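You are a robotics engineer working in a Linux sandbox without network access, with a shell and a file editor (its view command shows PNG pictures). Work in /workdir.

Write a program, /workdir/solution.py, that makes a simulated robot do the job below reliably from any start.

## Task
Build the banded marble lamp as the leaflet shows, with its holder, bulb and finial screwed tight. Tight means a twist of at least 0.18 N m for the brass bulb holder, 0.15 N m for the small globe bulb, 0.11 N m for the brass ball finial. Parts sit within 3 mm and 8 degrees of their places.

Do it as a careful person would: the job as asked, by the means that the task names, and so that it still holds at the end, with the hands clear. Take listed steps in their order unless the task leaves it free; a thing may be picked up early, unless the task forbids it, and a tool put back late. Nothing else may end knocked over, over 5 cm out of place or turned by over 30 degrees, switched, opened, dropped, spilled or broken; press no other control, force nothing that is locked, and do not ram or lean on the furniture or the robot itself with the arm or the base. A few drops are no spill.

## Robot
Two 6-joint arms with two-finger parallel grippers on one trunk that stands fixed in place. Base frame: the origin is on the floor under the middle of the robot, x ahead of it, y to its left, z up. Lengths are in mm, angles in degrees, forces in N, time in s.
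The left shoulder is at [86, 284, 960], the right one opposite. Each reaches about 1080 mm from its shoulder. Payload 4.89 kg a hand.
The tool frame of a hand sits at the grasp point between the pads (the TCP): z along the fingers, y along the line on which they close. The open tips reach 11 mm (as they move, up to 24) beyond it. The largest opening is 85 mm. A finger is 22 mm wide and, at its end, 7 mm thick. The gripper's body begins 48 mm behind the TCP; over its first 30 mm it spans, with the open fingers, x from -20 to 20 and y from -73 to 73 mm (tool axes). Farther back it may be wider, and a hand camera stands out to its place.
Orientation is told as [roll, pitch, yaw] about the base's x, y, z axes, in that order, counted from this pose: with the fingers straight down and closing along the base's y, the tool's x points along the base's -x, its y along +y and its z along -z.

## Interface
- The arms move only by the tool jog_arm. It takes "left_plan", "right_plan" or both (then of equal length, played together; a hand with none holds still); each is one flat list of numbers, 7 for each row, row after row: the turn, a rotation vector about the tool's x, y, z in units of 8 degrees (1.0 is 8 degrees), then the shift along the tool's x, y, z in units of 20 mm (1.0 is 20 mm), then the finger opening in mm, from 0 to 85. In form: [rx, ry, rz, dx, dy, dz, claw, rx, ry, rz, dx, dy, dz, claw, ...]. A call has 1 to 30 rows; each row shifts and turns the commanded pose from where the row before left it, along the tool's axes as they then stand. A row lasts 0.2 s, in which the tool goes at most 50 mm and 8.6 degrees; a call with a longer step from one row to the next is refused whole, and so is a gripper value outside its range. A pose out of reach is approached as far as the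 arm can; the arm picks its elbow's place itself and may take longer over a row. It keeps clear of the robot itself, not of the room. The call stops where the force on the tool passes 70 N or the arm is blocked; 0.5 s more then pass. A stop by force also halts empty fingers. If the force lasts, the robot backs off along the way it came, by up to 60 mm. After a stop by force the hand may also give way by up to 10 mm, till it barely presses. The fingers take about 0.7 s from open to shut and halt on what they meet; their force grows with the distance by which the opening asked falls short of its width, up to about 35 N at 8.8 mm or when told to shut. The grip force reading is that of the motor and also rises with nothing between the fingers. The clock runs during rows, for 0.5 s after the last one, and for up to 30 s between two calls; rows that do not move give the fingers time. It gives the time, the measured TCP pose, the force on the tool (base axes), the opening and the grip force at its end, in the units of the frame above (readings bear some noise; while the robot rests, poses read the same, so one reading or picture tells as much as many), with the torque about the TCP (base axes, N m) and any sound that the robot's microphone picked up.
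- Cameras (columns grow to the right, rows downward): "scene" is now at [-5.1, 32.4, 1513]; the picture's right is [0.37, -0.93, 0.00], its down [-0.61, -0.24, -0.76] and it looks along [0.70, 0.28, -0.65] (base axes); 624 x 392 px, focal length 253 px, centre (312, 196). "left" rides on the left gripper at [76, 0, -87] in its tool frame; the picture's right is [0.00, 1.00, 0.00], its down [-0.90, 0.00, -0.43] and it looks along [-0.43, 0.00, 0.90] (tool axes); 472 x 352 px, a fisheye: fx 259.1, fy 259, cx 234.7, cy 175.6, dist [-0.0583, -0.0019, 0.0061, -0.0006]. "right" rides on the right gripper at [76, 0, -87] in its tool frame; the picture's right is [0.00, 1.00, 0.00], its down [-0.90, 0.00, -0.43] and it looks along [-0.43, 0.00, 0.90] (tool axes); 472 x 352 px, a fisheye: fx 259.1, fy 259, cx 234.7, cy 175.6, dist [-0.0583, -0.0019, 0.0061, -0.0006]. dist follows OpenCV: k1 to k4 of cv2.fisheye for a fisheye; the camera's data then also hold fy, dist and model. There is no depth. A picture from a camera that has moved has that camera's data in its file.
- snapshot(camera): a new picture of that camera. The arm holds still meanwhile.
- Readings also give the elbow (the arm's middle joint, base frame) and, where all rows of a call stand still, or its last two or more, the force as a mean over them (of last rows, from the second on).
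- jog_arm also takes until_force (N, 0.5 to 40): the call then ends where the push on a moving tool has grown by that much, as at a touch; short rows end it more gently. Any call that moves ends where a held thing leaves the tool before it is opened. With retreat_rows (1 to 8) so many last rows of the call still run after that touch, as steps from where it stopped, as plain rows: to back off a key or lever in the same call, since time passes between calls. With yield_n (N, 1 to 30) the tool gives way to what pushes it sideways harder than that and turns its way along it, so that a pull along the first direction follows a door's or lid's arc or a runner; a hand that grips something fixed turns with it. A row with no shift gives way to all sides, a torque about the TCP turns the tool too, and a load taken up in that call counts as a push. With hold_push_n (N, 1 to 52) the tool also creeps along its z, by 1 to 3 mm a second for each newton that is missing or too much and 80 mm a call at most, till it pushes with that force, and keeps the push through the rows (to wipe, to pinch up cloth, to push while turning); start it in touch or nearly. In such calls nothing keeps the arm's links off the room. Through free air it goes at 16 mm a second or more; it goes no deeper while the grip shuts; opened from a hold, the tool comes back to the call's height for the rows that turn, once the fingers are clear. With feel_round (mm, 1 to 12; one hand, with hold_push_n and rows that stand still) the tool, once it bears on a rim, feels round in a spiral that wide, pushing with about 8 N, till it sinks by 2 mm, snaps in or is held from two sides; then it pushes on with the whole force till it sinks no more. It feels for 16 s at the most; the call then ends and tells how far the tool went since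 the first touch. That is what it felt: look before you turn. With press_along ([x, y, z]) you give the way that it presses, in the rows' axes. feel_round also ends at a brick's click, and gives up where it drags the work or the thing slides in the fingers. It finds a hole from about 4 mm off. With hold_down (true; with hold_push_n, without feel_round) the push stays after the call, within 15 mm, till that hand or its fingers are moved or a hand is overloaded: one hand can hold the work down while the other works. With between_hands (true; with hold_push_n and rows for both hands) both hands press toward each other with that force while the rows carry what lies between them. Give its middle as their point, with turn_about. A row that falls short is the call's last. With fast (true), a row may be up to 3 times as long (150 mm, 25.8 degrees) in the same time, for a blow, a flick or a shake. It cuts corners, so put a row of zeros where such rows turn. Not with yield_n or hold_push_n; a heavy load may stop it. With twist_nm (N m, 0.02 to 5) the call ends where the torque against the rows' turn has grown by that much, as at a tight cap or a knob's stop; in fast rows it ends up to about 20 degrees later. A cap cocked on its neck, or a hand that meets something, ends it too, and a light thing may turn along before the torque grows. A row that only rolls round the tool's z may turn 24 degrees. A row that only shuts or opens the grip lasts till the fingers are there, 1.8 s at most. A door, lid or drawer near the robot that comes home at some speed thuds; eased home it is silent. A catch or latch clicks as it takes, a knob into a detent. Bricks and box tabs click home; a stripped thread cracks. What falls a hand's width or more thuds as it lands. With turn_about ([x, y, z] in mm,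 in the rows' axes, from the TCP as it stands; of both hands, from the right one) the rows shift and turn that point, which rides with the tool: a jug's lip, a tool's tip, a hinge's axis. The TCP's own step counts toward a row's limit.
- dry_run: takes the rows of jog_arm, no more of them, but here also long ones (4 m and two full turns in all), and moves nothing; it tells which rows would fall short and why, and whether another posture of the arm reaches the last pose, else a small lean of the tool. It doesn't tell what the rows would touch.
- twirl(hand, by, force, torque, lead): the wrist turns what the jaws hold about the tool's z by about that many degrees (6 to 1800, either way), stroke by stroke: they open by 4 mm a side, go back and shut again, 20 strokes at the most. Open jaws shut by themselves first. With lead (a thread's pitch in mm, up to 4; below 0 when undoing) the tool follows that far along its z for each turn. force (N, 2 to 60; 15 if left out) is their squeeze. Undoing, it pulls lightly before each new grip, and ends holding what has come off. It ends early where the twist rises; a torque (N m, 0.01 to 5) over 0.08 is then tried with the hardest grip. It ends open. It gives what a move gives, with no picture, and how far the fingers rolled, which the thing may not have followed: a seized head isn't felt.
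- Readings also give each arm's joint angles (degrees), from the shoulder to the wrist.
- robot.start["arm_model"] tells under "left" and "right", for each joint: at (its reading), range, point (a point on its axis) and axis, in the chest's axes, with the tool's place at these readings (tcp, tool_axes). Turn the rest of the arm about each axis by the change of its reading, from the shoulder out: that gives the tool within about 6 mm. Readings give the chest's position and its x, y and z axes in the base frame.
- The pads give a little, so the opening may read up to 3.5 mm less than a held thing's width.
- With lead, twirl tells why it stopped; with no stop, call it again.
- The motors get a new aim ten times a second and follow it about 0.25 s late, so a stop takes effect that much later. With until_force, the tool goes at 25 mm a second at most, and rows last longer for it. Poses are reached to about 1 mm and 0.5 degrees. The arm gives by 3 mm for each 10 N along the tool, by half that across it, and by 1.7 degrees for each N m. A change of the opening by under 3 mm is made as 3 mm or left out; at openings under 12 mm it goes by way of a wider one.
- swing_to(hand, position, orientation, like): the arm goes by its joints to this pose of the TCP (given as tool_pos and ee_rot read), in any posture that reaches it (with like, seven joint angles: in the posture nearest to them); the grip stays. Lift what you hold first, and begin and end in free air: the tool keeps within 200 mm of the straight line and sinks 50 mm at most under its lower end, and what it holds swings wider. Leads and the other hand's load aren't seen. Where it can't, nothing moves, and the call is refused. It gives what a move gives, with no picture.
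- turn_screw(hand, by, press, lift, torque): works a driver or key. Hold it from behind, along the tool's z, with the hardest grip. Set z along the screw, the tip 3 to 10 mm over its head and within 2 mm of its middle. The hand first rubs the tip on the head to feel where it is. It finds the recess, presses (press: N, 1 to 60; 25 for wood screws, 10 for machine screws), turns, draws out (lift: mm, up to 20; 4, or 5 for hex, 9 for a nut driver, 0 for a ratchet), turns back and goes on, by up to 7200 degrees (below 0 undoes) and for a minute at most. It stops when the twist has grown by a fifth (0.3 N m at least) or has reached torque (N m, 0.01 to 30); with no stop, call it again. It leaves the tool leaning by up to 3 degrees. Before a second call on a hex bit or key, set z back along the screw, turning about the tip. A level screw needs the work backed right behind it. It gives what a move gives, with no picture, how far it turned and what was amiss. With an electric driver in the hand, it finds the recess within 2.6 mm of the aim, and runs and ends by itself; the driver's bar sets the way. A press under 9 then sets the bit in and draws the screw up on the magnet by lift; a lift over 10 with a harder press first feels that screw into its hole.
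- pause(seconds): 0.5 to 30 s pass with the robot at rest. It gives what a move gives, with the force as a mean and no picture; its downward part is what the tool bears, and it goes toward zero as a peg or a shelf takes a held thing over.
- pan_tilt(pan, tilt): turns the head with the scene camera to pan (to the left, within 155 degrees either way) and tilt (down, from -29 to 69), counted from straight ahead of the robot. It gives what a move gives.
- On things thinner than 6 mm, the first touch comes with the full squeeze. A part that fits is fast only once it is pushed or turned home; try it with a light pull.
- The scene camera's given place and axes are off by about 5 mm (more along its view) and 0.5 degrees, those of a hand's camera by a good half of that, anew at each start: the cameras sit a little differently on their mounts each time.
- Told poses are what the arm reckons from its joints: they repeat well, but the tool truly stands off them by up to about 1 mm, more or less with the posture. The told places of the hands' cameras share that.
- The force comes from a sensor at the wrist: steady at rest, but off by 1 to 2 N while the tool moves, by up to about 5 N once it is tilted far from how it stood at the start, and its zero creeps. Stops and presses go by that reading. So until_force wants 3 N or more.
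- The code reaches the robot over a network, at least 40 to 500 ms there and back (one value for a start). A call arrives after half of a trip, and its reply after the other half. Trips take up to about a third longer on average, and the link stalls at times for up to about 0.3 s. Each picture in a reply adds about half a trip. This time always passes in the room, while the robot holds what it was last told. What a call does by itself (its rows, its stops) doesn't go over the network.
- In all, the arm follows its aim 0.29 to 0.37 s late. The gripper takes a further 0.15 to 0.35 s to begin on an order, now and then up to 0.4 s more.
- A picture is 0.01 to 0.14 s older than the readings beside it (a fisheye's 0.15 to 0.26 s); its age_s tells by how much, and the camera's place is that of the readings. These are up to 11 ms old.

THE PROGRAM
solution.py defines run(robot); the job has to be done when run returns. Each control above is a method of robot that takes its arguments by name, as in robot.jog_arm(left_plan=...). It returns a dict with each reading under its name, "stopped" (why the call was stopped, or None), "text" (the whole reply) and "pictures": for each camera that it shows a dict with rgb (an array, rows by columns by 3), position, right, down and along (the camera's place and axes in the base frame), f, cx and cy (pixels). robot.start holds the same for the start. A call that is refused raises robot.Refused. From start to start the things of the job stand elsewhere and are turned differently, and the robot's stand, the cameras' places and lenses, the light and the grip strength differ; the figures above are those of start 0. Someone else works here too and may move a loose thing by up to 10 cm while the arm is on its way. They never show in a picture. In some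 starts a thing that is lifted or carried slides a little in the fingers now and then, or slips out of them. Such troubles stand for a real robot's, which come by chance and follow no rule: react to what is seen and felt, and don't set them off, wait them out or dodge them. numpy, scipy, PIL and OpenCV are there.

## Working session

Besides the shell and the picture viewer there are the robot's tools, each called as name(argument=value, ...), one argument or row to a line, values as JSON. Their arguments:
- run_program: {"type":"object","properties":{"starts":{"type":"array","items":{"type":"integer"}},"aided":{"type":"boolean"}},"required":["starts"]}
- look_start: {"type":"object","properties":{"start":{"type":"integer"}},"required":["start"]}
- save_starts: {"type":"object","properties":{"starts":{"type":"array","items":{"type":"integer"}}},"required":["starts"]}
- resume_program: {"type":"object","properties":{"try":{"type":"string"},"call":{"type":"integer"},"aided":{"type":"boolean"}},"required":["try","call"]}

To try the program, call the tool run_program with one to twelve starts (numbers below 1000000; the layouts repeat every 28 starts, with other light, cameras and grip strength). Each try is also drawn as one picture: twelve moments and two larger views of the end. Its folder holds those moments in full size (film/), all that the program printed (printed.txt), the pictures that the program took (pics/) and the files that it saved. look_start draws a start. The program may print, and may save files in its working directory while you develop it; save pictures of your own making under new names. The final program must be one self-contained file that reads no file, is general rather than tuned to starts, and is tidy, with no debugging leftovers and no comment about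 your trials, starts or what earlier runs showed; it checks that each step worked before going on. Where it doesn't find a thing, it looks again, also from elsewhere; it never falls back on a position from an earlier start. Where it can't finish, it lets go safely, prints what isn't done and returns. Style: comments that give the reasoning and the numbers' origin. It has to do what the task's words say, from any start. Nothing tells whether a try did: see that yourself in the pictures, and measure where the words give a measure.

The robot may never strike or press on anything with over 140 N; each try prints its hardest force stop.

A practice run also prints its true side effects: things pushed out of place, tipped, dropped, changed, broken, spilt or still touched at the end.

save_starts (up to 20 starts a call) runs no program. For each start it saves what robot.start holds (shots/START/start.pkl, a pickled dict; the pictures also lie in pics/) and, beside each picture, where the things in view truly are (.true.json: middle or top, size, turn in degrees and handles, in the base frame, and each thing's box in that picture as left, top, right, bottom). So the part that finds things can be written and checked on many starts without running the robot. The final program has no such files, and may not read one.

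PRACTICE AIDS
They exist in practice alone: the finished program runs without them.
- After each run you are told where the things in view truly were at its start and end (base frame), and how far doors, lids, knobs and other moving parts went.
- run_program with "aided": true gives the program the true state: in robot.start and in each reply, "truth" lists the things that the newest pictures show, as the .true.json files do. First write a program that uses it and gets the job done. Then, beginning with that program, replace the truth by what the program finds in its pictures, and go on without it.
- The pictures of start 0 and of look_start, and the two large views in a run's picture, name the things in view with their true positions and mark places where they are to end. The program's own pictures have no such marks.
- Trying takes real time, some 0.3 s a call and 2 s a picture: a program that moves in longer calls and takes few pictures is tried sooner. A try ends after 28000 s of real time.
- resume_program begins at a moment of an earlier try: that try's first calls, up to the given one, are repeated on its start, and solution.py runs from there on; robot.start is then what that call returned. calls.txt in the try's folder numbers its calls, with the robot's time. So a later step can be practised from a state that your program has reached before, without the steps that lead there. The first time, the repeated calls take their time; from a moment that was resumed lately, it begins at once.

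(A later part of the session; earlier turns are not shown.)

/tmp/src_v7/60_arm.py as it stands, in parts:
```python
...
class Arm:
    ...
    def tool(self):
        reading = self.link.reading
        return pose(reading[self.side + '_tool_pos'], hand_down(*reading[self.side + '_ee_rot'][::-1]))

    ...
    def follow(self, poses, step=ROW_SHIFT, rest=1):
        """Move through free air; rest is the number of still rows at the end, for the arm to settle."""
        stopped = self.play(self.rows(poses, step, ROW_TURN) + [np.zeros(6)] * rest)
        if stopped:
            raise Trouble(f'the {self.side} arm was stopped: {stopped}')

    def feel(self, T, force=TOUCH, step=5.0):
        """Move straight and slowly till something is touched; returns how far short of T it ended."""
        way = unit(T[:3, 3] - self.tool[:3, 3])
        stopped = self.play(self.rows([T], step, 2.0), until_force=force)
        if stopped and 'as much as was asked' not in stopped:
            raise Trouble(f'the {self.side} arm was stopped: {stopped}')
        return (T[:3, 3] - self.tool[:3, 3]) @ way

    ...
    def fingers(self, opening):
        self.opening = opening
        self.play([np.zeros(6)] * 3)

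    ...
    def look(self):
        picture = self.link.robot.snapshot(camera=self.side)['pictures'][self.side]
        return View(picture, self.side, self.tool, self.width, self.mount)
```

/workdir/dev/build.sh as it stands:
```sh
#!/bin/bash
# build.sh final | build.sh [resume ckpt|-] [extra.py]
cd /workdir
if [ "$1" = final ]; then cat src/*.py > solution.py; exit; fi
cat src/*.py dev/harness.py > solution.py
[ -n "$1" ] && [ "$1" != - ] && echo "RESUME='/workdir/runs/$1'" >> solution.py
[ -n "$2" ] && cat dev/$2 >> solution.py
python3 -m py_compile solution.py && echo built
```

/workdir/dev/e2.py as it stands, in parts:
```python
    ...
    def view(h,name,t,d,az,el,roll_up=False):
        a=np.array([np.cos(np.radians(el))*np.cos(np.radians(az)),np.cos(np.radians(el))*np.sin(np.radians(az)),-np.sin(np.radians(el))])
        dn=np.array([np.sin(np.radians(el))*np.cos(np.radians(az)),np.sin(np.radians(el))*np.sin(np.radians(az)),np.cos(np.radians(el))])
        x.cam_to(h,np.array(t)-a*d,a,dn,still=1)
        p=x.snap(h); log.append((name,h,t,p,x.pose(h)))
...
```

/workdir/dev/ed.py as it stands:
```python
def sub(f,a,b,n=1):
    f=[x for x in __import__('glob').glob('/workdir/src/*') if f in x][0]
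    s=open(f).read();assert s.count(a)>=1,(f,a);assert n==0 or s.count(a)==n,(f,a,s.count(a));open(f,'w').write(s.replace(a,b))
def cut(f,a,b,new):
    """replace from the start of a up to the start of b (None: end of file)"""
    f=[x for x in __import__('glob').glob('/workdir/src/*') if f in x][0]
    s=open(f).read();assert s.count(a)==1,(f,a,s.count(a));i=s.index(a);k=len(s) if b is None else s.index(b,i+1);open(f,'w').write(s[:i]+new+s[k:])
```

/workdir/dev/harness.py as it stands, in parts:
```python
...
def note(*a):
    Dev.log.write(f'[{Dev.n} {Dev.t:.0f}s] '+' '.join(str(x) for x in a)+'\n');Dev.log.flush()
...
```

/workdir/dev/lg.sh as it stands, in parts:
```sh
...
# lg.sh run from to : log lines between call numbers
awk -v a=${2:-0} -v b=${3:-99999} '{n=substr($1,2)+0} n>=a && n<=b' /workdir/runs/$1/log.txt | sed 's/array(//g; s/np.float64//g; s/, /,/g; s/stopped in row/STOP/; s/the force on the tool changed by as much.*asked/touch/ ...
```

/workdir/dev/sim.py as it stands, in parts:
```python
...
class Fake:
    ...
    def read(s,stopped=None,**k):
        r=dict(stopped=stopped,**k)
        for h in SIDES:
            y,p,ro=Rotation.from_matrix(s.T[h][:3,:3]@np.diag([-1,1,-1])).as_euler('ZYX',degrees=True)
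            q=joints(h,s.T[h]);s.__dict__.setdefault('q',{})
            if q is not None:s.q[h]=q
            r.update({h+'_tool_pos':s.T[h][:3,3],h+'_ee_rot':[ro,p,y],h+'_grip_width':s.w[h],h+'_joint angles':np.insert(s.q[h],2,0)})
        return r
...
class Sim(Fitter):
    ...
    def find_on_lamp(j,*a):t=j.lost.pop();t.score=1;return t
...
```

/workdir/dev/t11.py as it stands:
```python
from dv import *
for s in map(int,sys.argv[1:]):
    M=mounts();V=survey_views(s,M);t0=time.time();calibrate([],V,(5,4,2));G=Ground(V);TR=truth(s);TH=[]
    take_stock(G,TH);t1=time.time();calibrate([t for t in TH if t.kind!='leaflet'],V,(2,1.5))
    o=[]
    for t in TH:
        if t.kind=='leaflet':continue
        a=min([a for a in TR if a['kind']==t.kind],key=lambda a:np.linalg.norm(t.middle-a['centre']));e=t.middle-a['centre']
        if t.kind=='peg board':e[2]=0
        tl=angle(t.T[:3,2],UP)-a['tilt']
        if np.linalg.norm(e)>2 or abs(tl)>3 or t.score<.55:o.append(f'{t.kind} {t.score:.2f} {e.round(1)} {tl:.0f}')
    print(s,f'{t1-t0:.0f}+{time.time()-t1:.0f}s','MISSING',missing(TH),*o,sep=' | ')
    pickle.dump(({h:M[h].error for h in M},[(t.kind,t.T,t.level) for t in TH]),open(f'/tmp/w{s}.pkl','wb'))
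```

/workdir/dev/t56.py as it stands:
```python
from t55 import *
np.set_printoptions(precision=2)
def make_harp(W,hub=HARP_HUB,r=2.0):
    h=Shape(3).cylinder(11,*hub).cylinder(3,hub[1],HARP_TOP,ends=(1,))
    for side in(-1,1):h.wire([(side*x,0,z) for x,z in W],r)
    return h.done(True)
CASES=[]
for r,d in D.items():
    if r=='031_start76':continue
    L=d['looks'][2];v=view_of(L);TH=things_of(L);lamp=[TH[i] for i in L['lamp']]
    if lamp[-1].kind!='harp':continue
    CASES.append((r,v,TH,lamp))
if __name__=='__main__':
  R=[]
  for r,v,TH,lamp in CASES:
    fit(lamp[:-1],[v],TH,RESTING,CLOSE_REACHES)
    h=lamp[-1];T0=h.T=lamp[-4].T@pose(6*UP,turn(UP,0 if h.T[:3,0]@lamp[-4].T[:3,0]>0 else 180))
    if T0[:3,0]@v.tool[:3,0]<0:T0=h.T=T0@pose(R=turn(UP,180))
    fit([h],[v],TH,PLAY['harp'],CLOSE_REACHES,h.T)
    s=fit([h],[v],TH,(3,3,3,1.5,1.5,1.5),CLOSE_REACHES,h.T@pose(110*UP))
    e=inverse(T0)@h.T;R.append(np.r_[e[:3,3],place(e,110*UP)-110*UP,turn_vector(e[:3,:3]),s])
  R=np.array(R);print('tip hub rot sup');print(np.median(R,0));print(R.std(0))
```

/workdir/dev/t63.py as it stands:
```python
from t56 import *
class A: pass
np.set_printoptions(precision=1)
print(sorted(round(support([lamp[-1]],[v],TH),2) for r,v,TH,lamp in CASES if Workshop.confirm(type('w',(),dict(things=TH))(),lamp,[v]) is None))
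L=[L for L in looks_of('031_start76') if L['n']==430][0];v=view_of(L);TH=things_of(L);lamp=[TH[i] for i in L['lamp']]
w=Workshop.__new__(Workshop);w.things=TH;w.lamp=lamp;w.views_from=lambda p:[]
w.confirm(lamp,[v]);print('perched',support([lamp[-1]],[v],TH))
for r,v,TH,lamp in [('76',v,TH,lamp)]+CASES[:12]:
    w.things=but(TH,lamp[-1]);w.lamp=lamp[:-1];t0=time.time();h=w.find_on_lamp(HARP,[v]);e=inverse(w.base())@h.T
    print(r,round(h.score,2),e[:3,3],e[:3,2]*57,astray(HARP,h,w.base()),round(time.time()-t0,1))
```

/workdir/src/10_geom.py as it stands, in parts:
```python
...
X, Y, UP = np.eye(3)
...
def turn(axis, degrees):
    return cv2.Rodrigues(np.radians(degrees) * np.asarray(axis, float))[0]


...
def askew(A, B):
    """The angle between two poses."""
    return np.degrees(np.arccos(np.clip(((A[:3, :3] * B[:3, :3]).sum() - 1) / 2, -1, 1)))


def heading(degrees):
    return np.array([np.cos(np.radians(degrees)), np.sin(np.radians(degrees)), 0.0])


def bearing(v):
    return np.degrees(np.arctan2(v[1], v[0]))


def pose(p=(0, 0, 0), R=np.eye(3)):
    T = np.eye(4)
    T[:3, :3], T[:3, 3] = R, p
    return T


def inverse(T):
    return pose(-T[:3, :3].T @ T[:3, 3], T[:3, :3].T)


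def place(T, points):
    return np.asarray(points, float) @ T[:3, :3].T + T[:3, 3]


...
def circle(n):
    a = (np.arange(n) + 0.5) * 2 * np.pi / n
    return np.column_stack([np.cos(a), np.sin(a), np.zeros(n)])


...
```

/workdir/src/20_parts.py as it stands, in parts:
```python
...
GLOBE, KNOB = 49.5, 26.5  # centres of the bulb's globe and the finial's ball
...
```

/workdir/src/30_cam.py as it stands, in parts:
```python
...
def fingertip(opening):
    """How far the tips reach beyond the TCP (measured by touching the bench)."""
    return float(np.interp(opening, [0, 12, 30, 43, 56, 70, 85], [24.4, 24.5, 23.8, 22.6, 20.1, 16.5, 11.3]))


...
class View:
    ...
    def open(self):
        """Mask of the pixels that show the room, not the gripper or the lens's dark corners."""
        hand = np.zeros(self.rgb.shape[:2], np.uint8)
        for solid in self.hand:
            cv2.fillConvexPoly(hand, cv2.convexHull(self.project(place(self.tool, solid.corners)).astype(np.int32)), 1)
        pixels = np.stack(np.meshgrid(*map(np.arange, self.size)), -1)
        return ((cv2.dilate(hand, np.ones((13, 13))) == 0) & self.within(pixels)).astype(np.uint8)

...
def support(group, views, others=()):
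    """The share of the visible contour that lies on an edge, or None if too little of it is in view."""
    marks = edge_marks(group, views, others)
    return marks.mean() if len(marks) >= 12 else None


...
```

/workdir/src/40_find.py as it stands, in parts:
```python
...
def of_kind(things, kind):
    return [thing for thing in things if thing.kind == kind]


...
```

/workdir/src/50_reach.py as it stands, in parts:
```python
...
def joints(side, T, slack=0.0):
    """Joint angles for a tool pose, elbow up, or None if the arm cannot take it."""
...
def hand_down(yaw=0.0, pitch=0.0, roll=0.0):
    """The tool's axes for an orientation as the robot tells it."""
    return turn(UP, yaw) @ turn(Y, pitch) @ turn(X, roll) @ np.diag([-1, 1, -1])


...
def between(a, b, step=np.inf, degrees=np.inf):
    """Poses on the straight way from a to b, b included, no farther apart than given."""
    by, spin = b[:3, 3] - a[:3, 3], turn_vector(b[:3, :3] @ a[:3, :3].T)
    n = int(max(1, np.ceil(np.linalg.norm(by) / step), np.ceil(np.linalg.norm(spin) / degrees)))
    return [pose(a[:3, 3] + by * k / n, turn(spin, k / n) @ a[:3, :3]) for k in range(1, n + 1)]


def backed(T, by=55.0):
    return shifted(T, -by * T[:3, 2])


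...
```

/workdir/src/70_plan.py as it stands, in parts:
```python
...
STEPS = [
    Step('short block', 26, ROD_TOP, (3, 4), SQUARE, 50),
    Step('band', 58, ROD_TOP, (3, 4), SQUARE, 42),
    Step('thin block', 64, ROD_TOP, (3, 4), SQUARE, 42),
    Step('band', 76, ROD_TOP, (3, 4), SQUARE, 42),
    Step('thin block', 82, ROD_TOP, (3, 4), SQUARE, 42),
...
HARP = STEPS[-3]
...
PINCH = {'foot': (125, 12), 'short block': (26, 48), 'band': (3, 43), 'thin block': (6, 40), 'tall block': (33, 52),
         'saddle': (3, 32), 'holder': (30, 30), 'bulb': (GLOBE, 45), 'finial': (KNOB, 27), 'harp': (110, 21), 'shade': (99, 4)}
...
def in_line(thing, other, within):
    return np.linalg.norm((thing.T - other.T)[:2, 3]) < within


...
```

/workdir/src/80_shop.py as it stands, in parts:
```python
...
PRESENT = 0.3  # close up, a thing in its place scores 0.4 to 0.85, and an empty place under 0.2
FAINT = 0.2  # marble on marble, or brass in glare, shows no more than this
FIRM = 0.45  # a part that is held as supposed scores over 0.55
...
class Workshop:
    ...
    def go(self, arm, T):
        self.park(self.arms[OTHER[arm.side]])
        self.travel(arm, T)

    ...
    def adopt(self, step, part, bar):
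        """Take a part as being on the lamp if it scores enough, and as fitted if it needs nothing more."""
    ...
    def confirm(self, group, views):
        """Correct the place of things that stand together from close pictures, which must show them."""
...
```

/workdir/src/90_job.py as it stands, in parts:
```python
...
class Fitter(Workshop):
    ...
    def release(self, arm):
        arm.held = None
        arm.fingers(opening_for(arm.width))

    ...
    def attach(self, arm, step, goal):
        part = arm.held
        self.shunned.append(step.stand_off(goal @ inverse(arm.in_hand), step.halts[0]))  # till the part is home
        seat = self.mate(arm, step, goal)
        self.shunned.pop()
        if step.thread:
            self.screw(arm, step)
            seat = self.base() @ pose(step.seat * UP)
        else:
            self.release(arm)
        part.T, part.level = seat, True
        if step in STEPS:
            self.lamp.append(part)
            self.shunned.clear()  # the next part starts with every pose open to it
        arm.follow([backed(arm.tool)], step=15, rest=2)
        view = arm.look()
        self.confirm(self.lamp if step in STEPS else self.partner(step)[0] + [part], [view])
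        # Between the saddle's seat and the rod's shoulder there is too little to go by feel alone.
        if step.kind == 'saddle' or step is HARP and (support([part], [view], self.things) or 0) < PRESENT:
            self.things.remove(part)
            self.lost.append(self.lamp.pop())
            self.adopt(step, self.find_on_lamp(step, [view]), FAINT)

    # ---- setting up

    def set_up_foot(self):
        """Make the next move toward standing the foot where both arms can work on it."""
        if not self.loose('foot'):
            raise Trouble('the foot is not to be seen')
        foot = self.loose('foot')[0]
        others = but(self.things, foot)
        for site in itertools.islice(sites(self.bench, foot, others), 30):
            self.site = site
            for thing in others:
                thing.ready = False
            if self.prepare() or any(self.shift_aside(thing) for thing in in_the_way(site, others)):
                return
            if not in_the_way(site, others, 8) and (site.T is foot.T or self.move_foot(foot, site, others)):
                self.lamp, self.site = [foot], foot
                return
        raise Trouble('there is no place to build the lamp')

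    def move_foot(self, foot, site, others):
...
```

```bash
cd /workdir/dev; python3 - <<'E'
s=open('t63.py').read()
s=s.replace("Workshop.confirm(type('w',(),dict(things=TH))(),lamp,[v]) is None","WS(TH).confirm(lamp,[v]) is None").replace("class A: pass","def WS(TH):\n    w=Workshop.__new__(Workshop);w.things=TH;return w")
open('t63.py','w').write(s)
E
python3 t63.py | sed 's/np.float64//g' | cut -c1-300
```

```text
[(0.65), (0.7), (0.71), (0.71), (0.72), (0.72), (0.72), (0.73), (0.73), (0.73), (0.73), (0.73), (0.73), (0.74), (0.74), (0.74), (0.74), (0.74), (0.75), (0.75), (0.75), (0.76), (0.76), (0.77), (0.77), (0.77), (0.77), (0.77), (0.77), (0.77), (0.77), (0.77), (0.77), (0.78), (0.78), (0.79), (0.79), (0.7
perched 0.362107337987595
76 0.43 [  7.4  -2.1 150. ] [ 0.   3.9 56.9] True 2.0
026_start52 0.82 [  0.6  -0.4 150. ] [-0.1 -0.2 57. ] False 1.6
026_start53 0.62 [  0.5  -1.3 150. ] [-0.2 -0.3 57. ] False 1.6
026_start54 0.47 [  0.1  -0.5 150. ] [-0.  -0.2 57. ] False 1.6
026_start55 0.62 [  0.3  -0.7 150.1] [ 0.  -0.5 57. ] False 1.8
026_start56 0.78 [  0.6  -0.8 150. ] [-0.2 -0.2 57. ] False 2.0
026_start57 0.73 [ -0.6   0.7 150. ] [ 0.1  0.5 57. ] False 2.0
026_start58 0.71 [  0.5  -1.1 150.1] [-0.1 -0.4 57. ] False 2.5
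026_start59 0.72 [  0.5  -0.9 150. ] [-0.  -0.3 57. ] False 1.9
026_start60 0.78 [  0.5  -0.5 149.9] [-0.2 -0.1 57. ] False 2.1
026_start61 0.68 [  0.8  -1.2 150.1] [-0.1 -0.4 57. ] False 2.0
026_start62 0.62 [ -0.4   1.4 150.1] [ 0.   0.3 57. ] False 1.9
026_start63 0.75 [  0.8  -0.6 150. ] [-0.1 -0.1 57. ] False 1.5
```

```bash
cd /workdir/dev; cat > /tmp/e1.py <<'E'
from ed import *
sub('90_job','''(support([part], [view], self.things) or 0) < PRESENT:''','''(support([part], [view], self.things) or 0) < FIRM:''')
sub('90_job','''            self.adopt(step, self.find_on_lamp(step, [view]), FAINT)

''','''            self.adopt(step, self.find_on_lamp(step, [view]), FAINT)
        if step is STEPS[-1]:
            self.plumb(arm)

    def plumb(self, arm):
        """The harp rocks in its sleeves, by 3 mm at the top. Shutting across it on the finial stands it straight."""
        foot, harp, finial = self.lamp[0], of_kind(self.lamp, 'harp')[0], self.lamp[-1]
        for _ in range(3):
            over_foot = place(foot.T, (STEPS[-1].seat + KNOB + fingertip(PINCH['finial'][1]) - 10) * UP)
            poses = [pose(over_foot, hand_down(bearing(harp.T[:3, 0]) + yaw)) for yaw in (0, 180)]
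            T = min(poses, key=lambda T: askew(T, arm.tool) + 180 * (joints(arm.side, backed(T)) is None))
            self.go(arm, backed(T))
            if arm.feel(between(T, backed(T), 10)[0]) < 3 and arm.feel(T) < 3:
                arm.fingers(0)
                self.release(arm)
            arm.follow([backed(T)], step=15, rest=2)
            self.confirm(self.lamp, [arm.look()])
            if in_line(finial, foot, 1.5):
                return

''')
E
PYTHONPATH=/workdir/dev python3 /tmp/e1.py
cat > x_harp.py <<'E'
START=int(os.getcwd().split('start')[-1].split('/')[0])
_see=Workshop.see_held;_astray=astray;CNT=[0,0]
def _see2(s,arm,view):
    r=_see(s,arm,view)
    if arm.held.kind=='harp' and len(s.lamp)==11:
        CNT[0]+=1
        if CNT[0]==2 and START%4<2:
            way=heading(START*50);note('INJECT harp aim',way)
            arm.in_hand=arm.in_hand@pose(8*way);arm.held.T=view.tool@arm.in_hand
    return r
Workshop.see_held=_see2
def astray(step,part,base):
    r=_astray(step,part,base)
    if step.kind=='harp':
        CNT[1]+=1;note('  astray',r,(inverse(base)@part.T)[:3,3])
        if START%4==1 and CNT[1]==1: note('INJECT pass');return False
    return r
_pl=Fitter.plumb
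def _pl2(s,arm):
    note('PLUMB',(s.lamp[-1].T-s.lamp[0].T)[:2,3]);_pl(s,arm);note('PLUMBED',(s.lamp[-1].T-s.lamp[0].T)[:2,3])
Fitter.plumb=_pl2
E
cat sim.py | head -120; cat simall.sh
```

```text
"""Offline kinematic sim of the planning logic with perfect perception. sim.py [-v] [-d dropchance] seeds..."""
from dv import *
import traceback
np.set_printoptions(precision=0)
BENCH=np.unpackbits(pickle.load(open(sorted(glob.glob('/workdir/runs/020_start28/ck*'))[-1],'rb'))['bench']).reshape(GRID_SIZE)
def first_ck(run):
    ns=sorted(int(f.split('ck')[-1][:-4]) for f in glob.glob(f'/workdir/runs/{run}/ck*'))
    return next(S for S in (pickle.load(open(f'/workdir/runs/{run}/ck{n}.pkl','rb')) for n in ns) if S['things'])
def real_worlds():
    W={}
    for f in sorted(glob.glob('/workdir/runs/0[2-9]*_start*/ck0.pkl')):
        run=f.split('/')[-2];W.setdefault(int(run.split('start')[1])%28,[]).append(run)
    return W
REAL=real_worlds()
def make_world(s,rng):
    for run in REAL.get(s%28,[]):
        S=first_ck(run)
        if len(S['things'])==len(KIT): return [Thing(d['kind'],d['T'],d['level']) for d in S['things']],np.unpackbits(S['bench']).reshape(GRID_SIZE)
    TH=true_things(s,('foot','short block','tall block','thin block','band','shade','peg board','stand','harp'))
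    st,hp=of_kind(TH,'stand')[0],of_kind(TH,'harp')[0]
    if (hp.middle-st.middle)@st.T[:3,0]<0: st.T=st.T@pose(R=turn(UP,180))
    hp.T=st.T@pose((SOCKET_X,0,STAND_SEAT))
    for t in truth(s):
        if t['kind'] in('holder','bulb','finial','saddle'):
            best=None
            for k in range(200):
                az=rng.uniform(0,360)
                if t['kind']=='saddle':
                    R=turn(heading(az),t['tilt'])@turn(UP,t['yaw']);c=Thing('saddle',pose(np.array(t['centre'])-R@SHAPES['saddle'].middle,R),t['tilt']<2)
                else: c=lying_thing(t['kind'],t['centre'],az,t['tilt'])
                low=place(c.T,c.shape.corners)[:,2].min()-TABLE
                o=max(max(overlap(c,x) for x in TH),-low)
                if best is None or o<best[0]:best=o,c
                if o<0.5:break
            TH.append(best[1])
    return TH,BENCH
class Fake:
    Refused=type('Refused',(Exception,),{})
    def __init__(s):
        s.T={h:PARK[h] for h in SIDES};s.w={h:85. for h in SIDES};s.t=0;s.grip=0;s.start=s.read()
    def read(s,stopped=None,**k):
        r=dict(stopped=stopped,**k)
        for h in SIDES:
            y,p,ro=Rotation.from_matrix(s.T[h][:3,:3]@np.diag([-1,1,-1])).as_euler('ZYX',degrees=True)
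            q=joints(h,s.T[h]);s.__dict__.setdefault('q',{})
            if q is not None:s.q[h]=q
            r.update({h+'_tool_pos':s.T[h][:3,3],h+'_ee_rot':[ro,p,y],h+'_grip_width':s.w[h],h+'_joint angles':np.insert(s.q[h],2,0)})
        return r
    def jog_arm(s,left_plan=None,right_plan=None,until_force=None,**k):
        h='left' if left_plan else 'right';rows=np.reshape(left_plan or right_plan,(-1,7));arm=s.job.arms[h];s.t+=.2*len(rows)+1
        for r in rows:
            T=s.T[h]@pose(r[3:6]*20,turn(r[:3]*8,1))
            s.w[h]=s.grip if r[6]==0 else r[6]
            if arm.held is not None and until_force and T[2,3]<s.T[h][2,3]-.01:
                under=s.floor-(T@arm.in_hand)[2,3]
                if under>0: s.T[h]=shifted(T,under*UP);return s.read('as much as was asked')
            s.T[h]=T
            if joints(h,T,SLACK) is None: s.job.say('   UNREACHABLE',h,T[:3,3]);s.job.bad+=1
            if arm.held is not None and not until_force and s.job.rng.random()<s.job.chance: s.job.drop(arm);s.w[h]=s.grip=0;return s.read('the held thing left the tool')
        return s.read()
    def twirl(s,hand,by,**k):
        s.w[hand]+=8;s.t+=60;return s.read('torque asked for',**{'fingers rolled':5000})
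Arm.look=lambda s:None
class Sim(Fitter):
    def __init__(j,seed,verbose,chance=0):
        j.r=Fake();super().__init__(j.r);j.r.job=j;j.rng=np.random.default_rng(seed);j.world,j.bench=make_world(seed,j.rng)
        j.verbose,j.chance,j.picks,j.bad,j.log,j.troubles=verbose,chance,0,0,[],[];j.things=list(j.world)
    def say(j,*a):
        j.log.append(' '.join(map(str,a)))
        if j.verbose:print(f'{time.process_time():.1f}',*a)
    def survey(j):
        views=j.overview();j.say('survey',len(views))
        if len(views)<9:j.bad+=1
        if len(j.lamp)==1:j.lamp=[]
        j.things=list(j.world)
        for t in j.things:t.doubted=False
        j.lost=[]
    def confirm(j,*a):pass
    def find_on_lamp(j,*a):t=j.lost.pop();t.score=1;return t
    def vanished(j,*a):return []
    def see_held(j,*a):return 1
    def inspect(j,t):
        if not(t.inspected or t.level and t.kind!='holder'):
            if len(j.views_from(viewpoints(t.middle,175,j.things,2)))<2:j.say('   FEW VIEWS',t.kind);j.bad+=1
        t.inspected=True
    def drop(j,arm):
        t=arm.held;rests=[UP]*3+[-UP]*(t.kind not in('finial','shade','foot','band','thin block'))+[X,Y]*('block' in t.kind)
        if t.kind=='saddle':rests=[UP,UP,-UP,tipped(119,Y)]
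        elif t.kind in ON_ITS_SIDE:rests=[tipped(ON_ITS_SIDE[t.kind],a) for a in (X,Y)]*2+([] if t.kind=='bulb' else rests[2:4])
        if t.kind=='harp':rests=[tipped(85,Y)]
        if t.kind=='foot':rests=[UP]
        p=(j.r.T[arm.side]@arm.in_hand)[:3,3]*[1,1,0];rest=Rest(t.kind,rests[j.rng.integers(len(rests))],360).T
        for k in range(500):
            c=Thing(t.kind,shifted(turned(rest,turn(UP,j.rng.uniform(0,360)),np.zeros(3)),p+np.r_[j.rng.normal(0,15+k/4,2),0]))
            if max(overlap(c,x) for x in j.world if x is not t)<0 and j.bench[tuple(np.clip(cell_of(c.middle),0,np.subtract(GRID_SIZE,1)))]:break
        j.world[j.world.index(t)]=c;j.say('DROP',t.kind,c.middle[:2],(c.T[2,:3]).round().astype(int))
    def pick(j,arm,part,grip):
        if j.chance and j.rng.random()<.06 and part.kind!='harp' and part.T[2,3]<TABLE+30 and not(part.kind=='bulb' and upright(part)):
            for k in range(200):
                rest=Rest(part.kind,UP if upright(part) else tipped(ON_ITS_SIDE.get(part.kind,0)),360).T
                c=Thing(part.kind,shifted(turned(rest,turn(UP,j.rng.uniform(0,360)),np.zeros(3)),part.middle*[1,1,0]+heading(j.rng.uniform(0,360))*j.rng.uniform(30,100)))
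                if max(overlap(c,x) for x in j.world if x is not part)<-3 and room_map(j.bench,[])[tuple(np.clip(cell_of(c.middle),0,np.subtract(GRID_SIZE,1)))]>c.shape.radius*.8:
                    j.world[j.world.index(part)]=c;j.say('DROP moved',c.kind,c.middle);raise Trouble('slipped/moved')
        j.picks+=1;j.r.grip=grip.width;j.say('pick',part.kind,arm.side,grip.lean,part.middle);super().pick(arm,part,grip)
    def push(j,arm,part,first,last):
        j.r.grip=0;j.say('PUSH',part.kind,arm.side,part.middle,(last-first)[:3,3],first[:3,2]*100);j.pushed=True
        v=(last-first)[:3,3];c=Thing(part.kind,shifted(part.T,v-6*unit(v)));j.world[j.world.index(part)]=c;super().push(arm,part,first,last)
    def put(j,arm,T):
        j.r.floor=T[2,3];j.say('  put',T[:3,3],T[2,:3]*100);super().put(arm,T)
    def mate(j,arm,step,goal):
        j.r.floor=TABLE+step.rests;j.say('  mate',step.kind,step.seat);return super().mate(arm,step,goal)
    def finish(j):
        try:
            j.clear_hands()
            for arm in j.arms.values():j.park(arm)
        except Trouble as e:j.say('FINISH',e);j.bad+=1
import builtins,dv
def spy_print(*a,**k):
    if 'looking again' in str(a[0]):SIM.troubles.append(str(a[0]).replace('; looking again',''));SIM.say('TROUBLE',*a)
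dv.__dict__["print"]=spy_print
#!/bin/bash
# simall.sh from to [opts]
cd /workdir/dev; export OMP_NUM_THREADS=1 OPENBLAS_NUM_THREADS=1; a=$1; b=$2; shift 2
timeout 570 python3 sim.py "$@" $(seq $a 2 $b) > /tmp/a.txt 2>&1 & timeout 570 python3 sim.py "$@" $(seq $((a+1)) 2 $b) > /tmp/b.txt 2>&1; wait
sort -n /tmp/a.txt /tmp/b.txt > /tmp/all.txt
grep -v "OK .*bad 0  " /tmp/all.txt | grep -v "OK .*bad 0 $" | cut -c1-260 | head -40
awk '/OK/{n++;p+=$4;c+=$8;if($8+0>m)m=$8+0} END{print n" of "NR" ok, picks "p/n", cpu "c/n" max "m}' /tmp/all.txt
```

```bash
cd /workdir/dev; time ./simall.sh 0 27
```

```text
0 CRASH ", line 2360, in <genexpr>|  File "<string>", line 2335, in begin|  File "<string>", line 2267, in attach|  File "<string>", line 587, in support|  File "<string>", line 576, in edge_marks|AttributeError: 'NoneType' object has no attribute 'contour'|
0 FAIL at 12 picks 15 sim 837s cpu 17s bad 0  
1 CRASH ", line 2360, in <genexpr>|  File "<string>", line 2335, in begin|  File "<string>", line 2267, in attach|  File "<string>", line 587, in support|  File "<string>", line 576, in edge_marks|AttributeError: 'NoneType' object has no attribute 'contour'|
1 FAIL at 12 picks 17 sim 852s cpu 20s bad 0  
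2 CRASH ", line 2360, in <genexpr>|  File "<string>", line 2335, in begin|  File "<string>", line 2267, in attach|  File "<string>", line 587, in support|  File "<string>", line 576, in edge_marks|AttributeError: 'NoneType' object has no attribute 'contour'|
2 FAIL at 12 picks 17 sim 818s cpu 21s bad 0  
3 CRASH ", line 2360, in <genexpr>|  File "<string>", line 2335, in begin|  File "<string>", line 2267, in attach|  File "<string>", line 587, in support|  File "<string>", line 576, in edge_marks|AttributeError: 'NoneType' object has no attribute 'contour'|
3 FAIL at 12 picks 16 sim 815s cpu 15s bad 0  
4 CRASH ", line 2360, in <genexpr>|  File "<string>", line 2335, in begin|  File "<string>", line 2267, in attach|  File "<string>", line 587, in support|  File "<string>", line 576, in edge_marks|AttributeError: 'NoneType' object has no attribute 'contour'|
4 FAIL at 12 picks 17 sim 888s cpu 22s bad 0  
5 CRASH ", line 2360, in <genexpr>|  File "<string>", line 2335, in begin|  File "<string>", line 2267, in attach|  File "<string>", line 587, in support|  File "<string>", line 576, in edge_marks|AttributeError: 'NoneType' object has no attribute 'contour'|
5 FAIL at 12 picks 15 sim 781s cpu 16s bad 0  
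6 CRASH ", line 2360, in <genexpr>|  File "<string>", line 2335, in begin|  File "<string>", line 2267, in attach|  File "<string>", line 587, in support|  File "<string>", line 576, in edge_marks|AttributeError: 'NoneType' object has no attribute 'contour'|
6 FAIL at 12 picks 18 sim 927s cpu 26s bad 0  
7 CRASH ", line 2360, in <genexpr>|  File "<string>", line 2335, in begin|  File "<string>", line 2267, in attach|  File "<string>", line 587, in support|  File "<string>", line 576, in edge_marks|AttributeError: 'NoneType' object has no attribute 'contour'|
7 FAIL at 12 picks 15 sim 783s cpu 11s bad 0  
8 CRASH ", line 2360, in <genexpr>|  File "<string>", line 2335, in begin|  File "<string>", line 2267, in attach|  File "<string>", line 587, in support|  File "<string>", line 576, in edge_marks|AttributeError: 'NoneType' object has no attribute 'contour'|
8 FAIL at 12 picks 15 sim 762s cpu 16s bad 0  
9 CRASH ", line 2360, in <genexpr>|  File "<string>", line 2335, in begin|  File "<string>", line 2267, in attach|  File "<string>", line 587, in support|  File "<string>", line 576, in edge_marks|AttributeError: 'NoneType' object has no attribute 'contour'|
9 FAIL at 12 picks 16 sim 775s cpu 16s bad 0  
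10 CRASH ", line 2360, in <genexpr>|  File "<string>", line 2335, in begin|  File "<string>", line 2267, in attach|  File "<string>", line 587, in support|  File "<string>", line 576, in edge_marks|AttributeError: 'NoneType' object has no attribute 'contour'|
10 FAIL at 12 picks 16 sim 808s cpu 29s bad 0  
11 CRASH ", line 2360, in <genexpr>|  File "<string>", line 2335, in begin|  File "<string>", line 2267, in attach|  File "<string>", line 587, in support|  File "<string>", line 576, in edge_marks|AttributeError: 'NoneType' object has no attribute 'contour'|
11 FAIL at 12 picks 17 sim 869s cpu 25s bad 0  
12 CRASH ", line 2360, in <genexpr>|  File "<string>", line 2335, in begin|  File "<string>", line 2267, in attach|  File "<string>", line 587, in support|  File "<string>", line 576, in edge_marks|AttributeError: 'NoneType' object has no attribute 'contour'|
12 FAIL at 12 picks 18 sim 874s cpu 24s bad 0  
13 CRASH ", line 2360, in <genexpr>|  File "<string>", line 2335, in begin|  File "<string>", line 2267, in attach|  File "<string>", line 587, in support|  File "<string>", line 576, in edge_marks|AttributeError: 'NoneType' object has no attribute 'contour'|
13 FAIL at 12 picks 16 sim 822s cpu 25s bad 0  
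14 CRASH ", line 2360, in <genexpr>|  File "<string>", line 2335, in begin|  File "<string>", line 2267, in attach|  File "<string>", line 587, in support|  File "<string>", line 576, in edge_marks|AttributeError: 'NoneType' object has no attribute 'contour'|
14 FAIL at 12 picks 15 sim 765s cpu 16s bad 0  
15 CRASH ", line 2360, in <genexpr>|  File "<string>", line 2335, in begin|  File "<string>", line 2267, in attach|  File "<string>", line 587, in support|  File "<string>", line 576, in edge_marks|AttributeError: 'NoneType' object has no attribute 'contour'|
15 FAIL at 12 picks 16 sim 823s cpu 22s bad 0  
16 CRASH ", line 2360, in <genexpr>|  File "<string>", line 2335, in begin|  File "<string>", line 2267, in attach|  File "<string>", line 587, in support|  File "<string>", line 576, in edge_marks|AttributeError: 'NoneType' object has no attribute 'contour'|
16 FAIL at 12 picks 17 sim 833s cpu 21s bad 0  
17 CRASH ", line 2360, in <genexpr>|  File "<string>", line 2335, in begin|  File "<string>", line 2267, in attach|  File "<string>", line 587, in support|  File "<string>", line 576, in edge_marks|AttributeError: 'NoneType' object has no attribute 'contour'|
17 FAIL at 12 picks 17 sim 839s cpu 25s bad 0  
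18 CRASH ", line 2360, in <genexpr>|  File "<string>", line 2335, in begin|  File "<string>", line 2267, in attach|  File "<string>", line 587, in support|  File "<string>", line 576, in edge_marks|AttributeError: 'NoneType' object has no attribute 'contour'|
18 FAIL at 12 picks 18 sim 925s cpu 18s bad 0  
19 CRASH ", line 2360, in <genexpr>|  File "<string>", line 2335, in begin|  File "<string>", line 2267, in attach|  File "<string>", line 587, in support|  File "<string>", line 576, in edge_marks|AttributeError: 'NoneType' object has no attribute 'contour'|
19 FAIL at 12 picks 15 sim 779s cpu 14s bad 0  awk: cmd. line:1: (FILENAME=/tmp/all.txt FNR=56) fatal: division by zero attempted

real	4m54.394s
user	9m29.561s
sys	0m0.346s
```

```bash
cd /workdir/dev; export OMP_NUM_THREADS=1 OPENBLAS_NUM_THREADS=1; (python3 t11.py 0 2 4 6 8 10 > /tmp/a.txt 2>&1 &  python3 t11.py 1 3 5 7 9 11 > /tmp/b.txt 2>&1; wait); cat /tmp/a.txt /tmp/b.txt | cut -c1-260 | head -60; python3 unused.py; awk 'length>130' ../src/*.py
```

```text
0 | 16+1s | MISSING | []
2 | 15+1s | MISSING | []
4 | 15+1s | MISSING | [] | saddle 0.69 [-1.4  1.4  0.3] 1
6 | 14+1s | MISSING | [] | bulb 0.50 [ 0.9 -0.2 -0.7] -0
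8 | 14+1s | MISSING | []
10 | 17+1s | MISSING | [] | bulb 0.62 [-0.6 -0.1 -1.8] -4
1 | 17+1s | MISSING | [] | bulb 0.72 [ 0.3  0.4 -1.6] -7
3 | 15+1s | MISSING | []
5 | 15+1s | MISSING | [] | saddle 0.68 [-1.4 -1.6  0.6] 0 | band 0.59 [-1.3 -1.6  0. ] 0
7 | 14+1s | MISSING | []
9 | 14+1s | MISSING | []
11 | 14+1s | MISSING | [] | saddle 0.73 [ 0.5  0.1 -5.2] -7
unused def run
2482 lines; >120: 38 >130: 1 >135 0 131
        amiss += [pose(step.seat * UP + 8 * way, turn(X, lean)) for way in circle(8) for lean in (-8, -4, 0, 4, 8) if step is HARP]
```

```bash
cd /workdir/dev; cat > /tmp/e1.py <<'E'
from ed import *
sub('80_shop','''        amiss += [pose(step.seat * UP + 8 * way, turn(X, lean)) for way in circle(8) for lean in (-8, -4, 0, 4, 8) if step is HARP]
''','''        if step is HARP:
            amiss = [pose(step.seat * UP + 8 * way, turn(X, lean)) for way in circle(8) for lean in range(-8, 9, 4)]
''')
E
PYTHONPATH=/workdir/dev python3 /tmp/e1.py; sed -i 's/^dv.__dict__\["print"\]=spy_print/dv.__dict__["print"]=spy_print;dv.__dict__["support"]=lambda *a:1/' sim.py; time ./simall.sh 0 27 | cut -c1-200 | head
```

```text
3 OK   picks 19 sim 1070s cpu 16s bad 0 {'the left arm finds no free way': 1} 
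28 of 28 ok, picks 18.4286, cpu 19.3214 max 29
real	4m39.152s
user	9m2.283s
sys	0m0.194s
```

```bash
cd /workdir/dev; rm -rf /tmp/src_v8; cp -r ../src /tmp/src_v8; ./build.sh - x_harp.py; df -h /workdir | tail -1
```

```text
built
/dev/vda        252G  6.5G   75G   8% /
```

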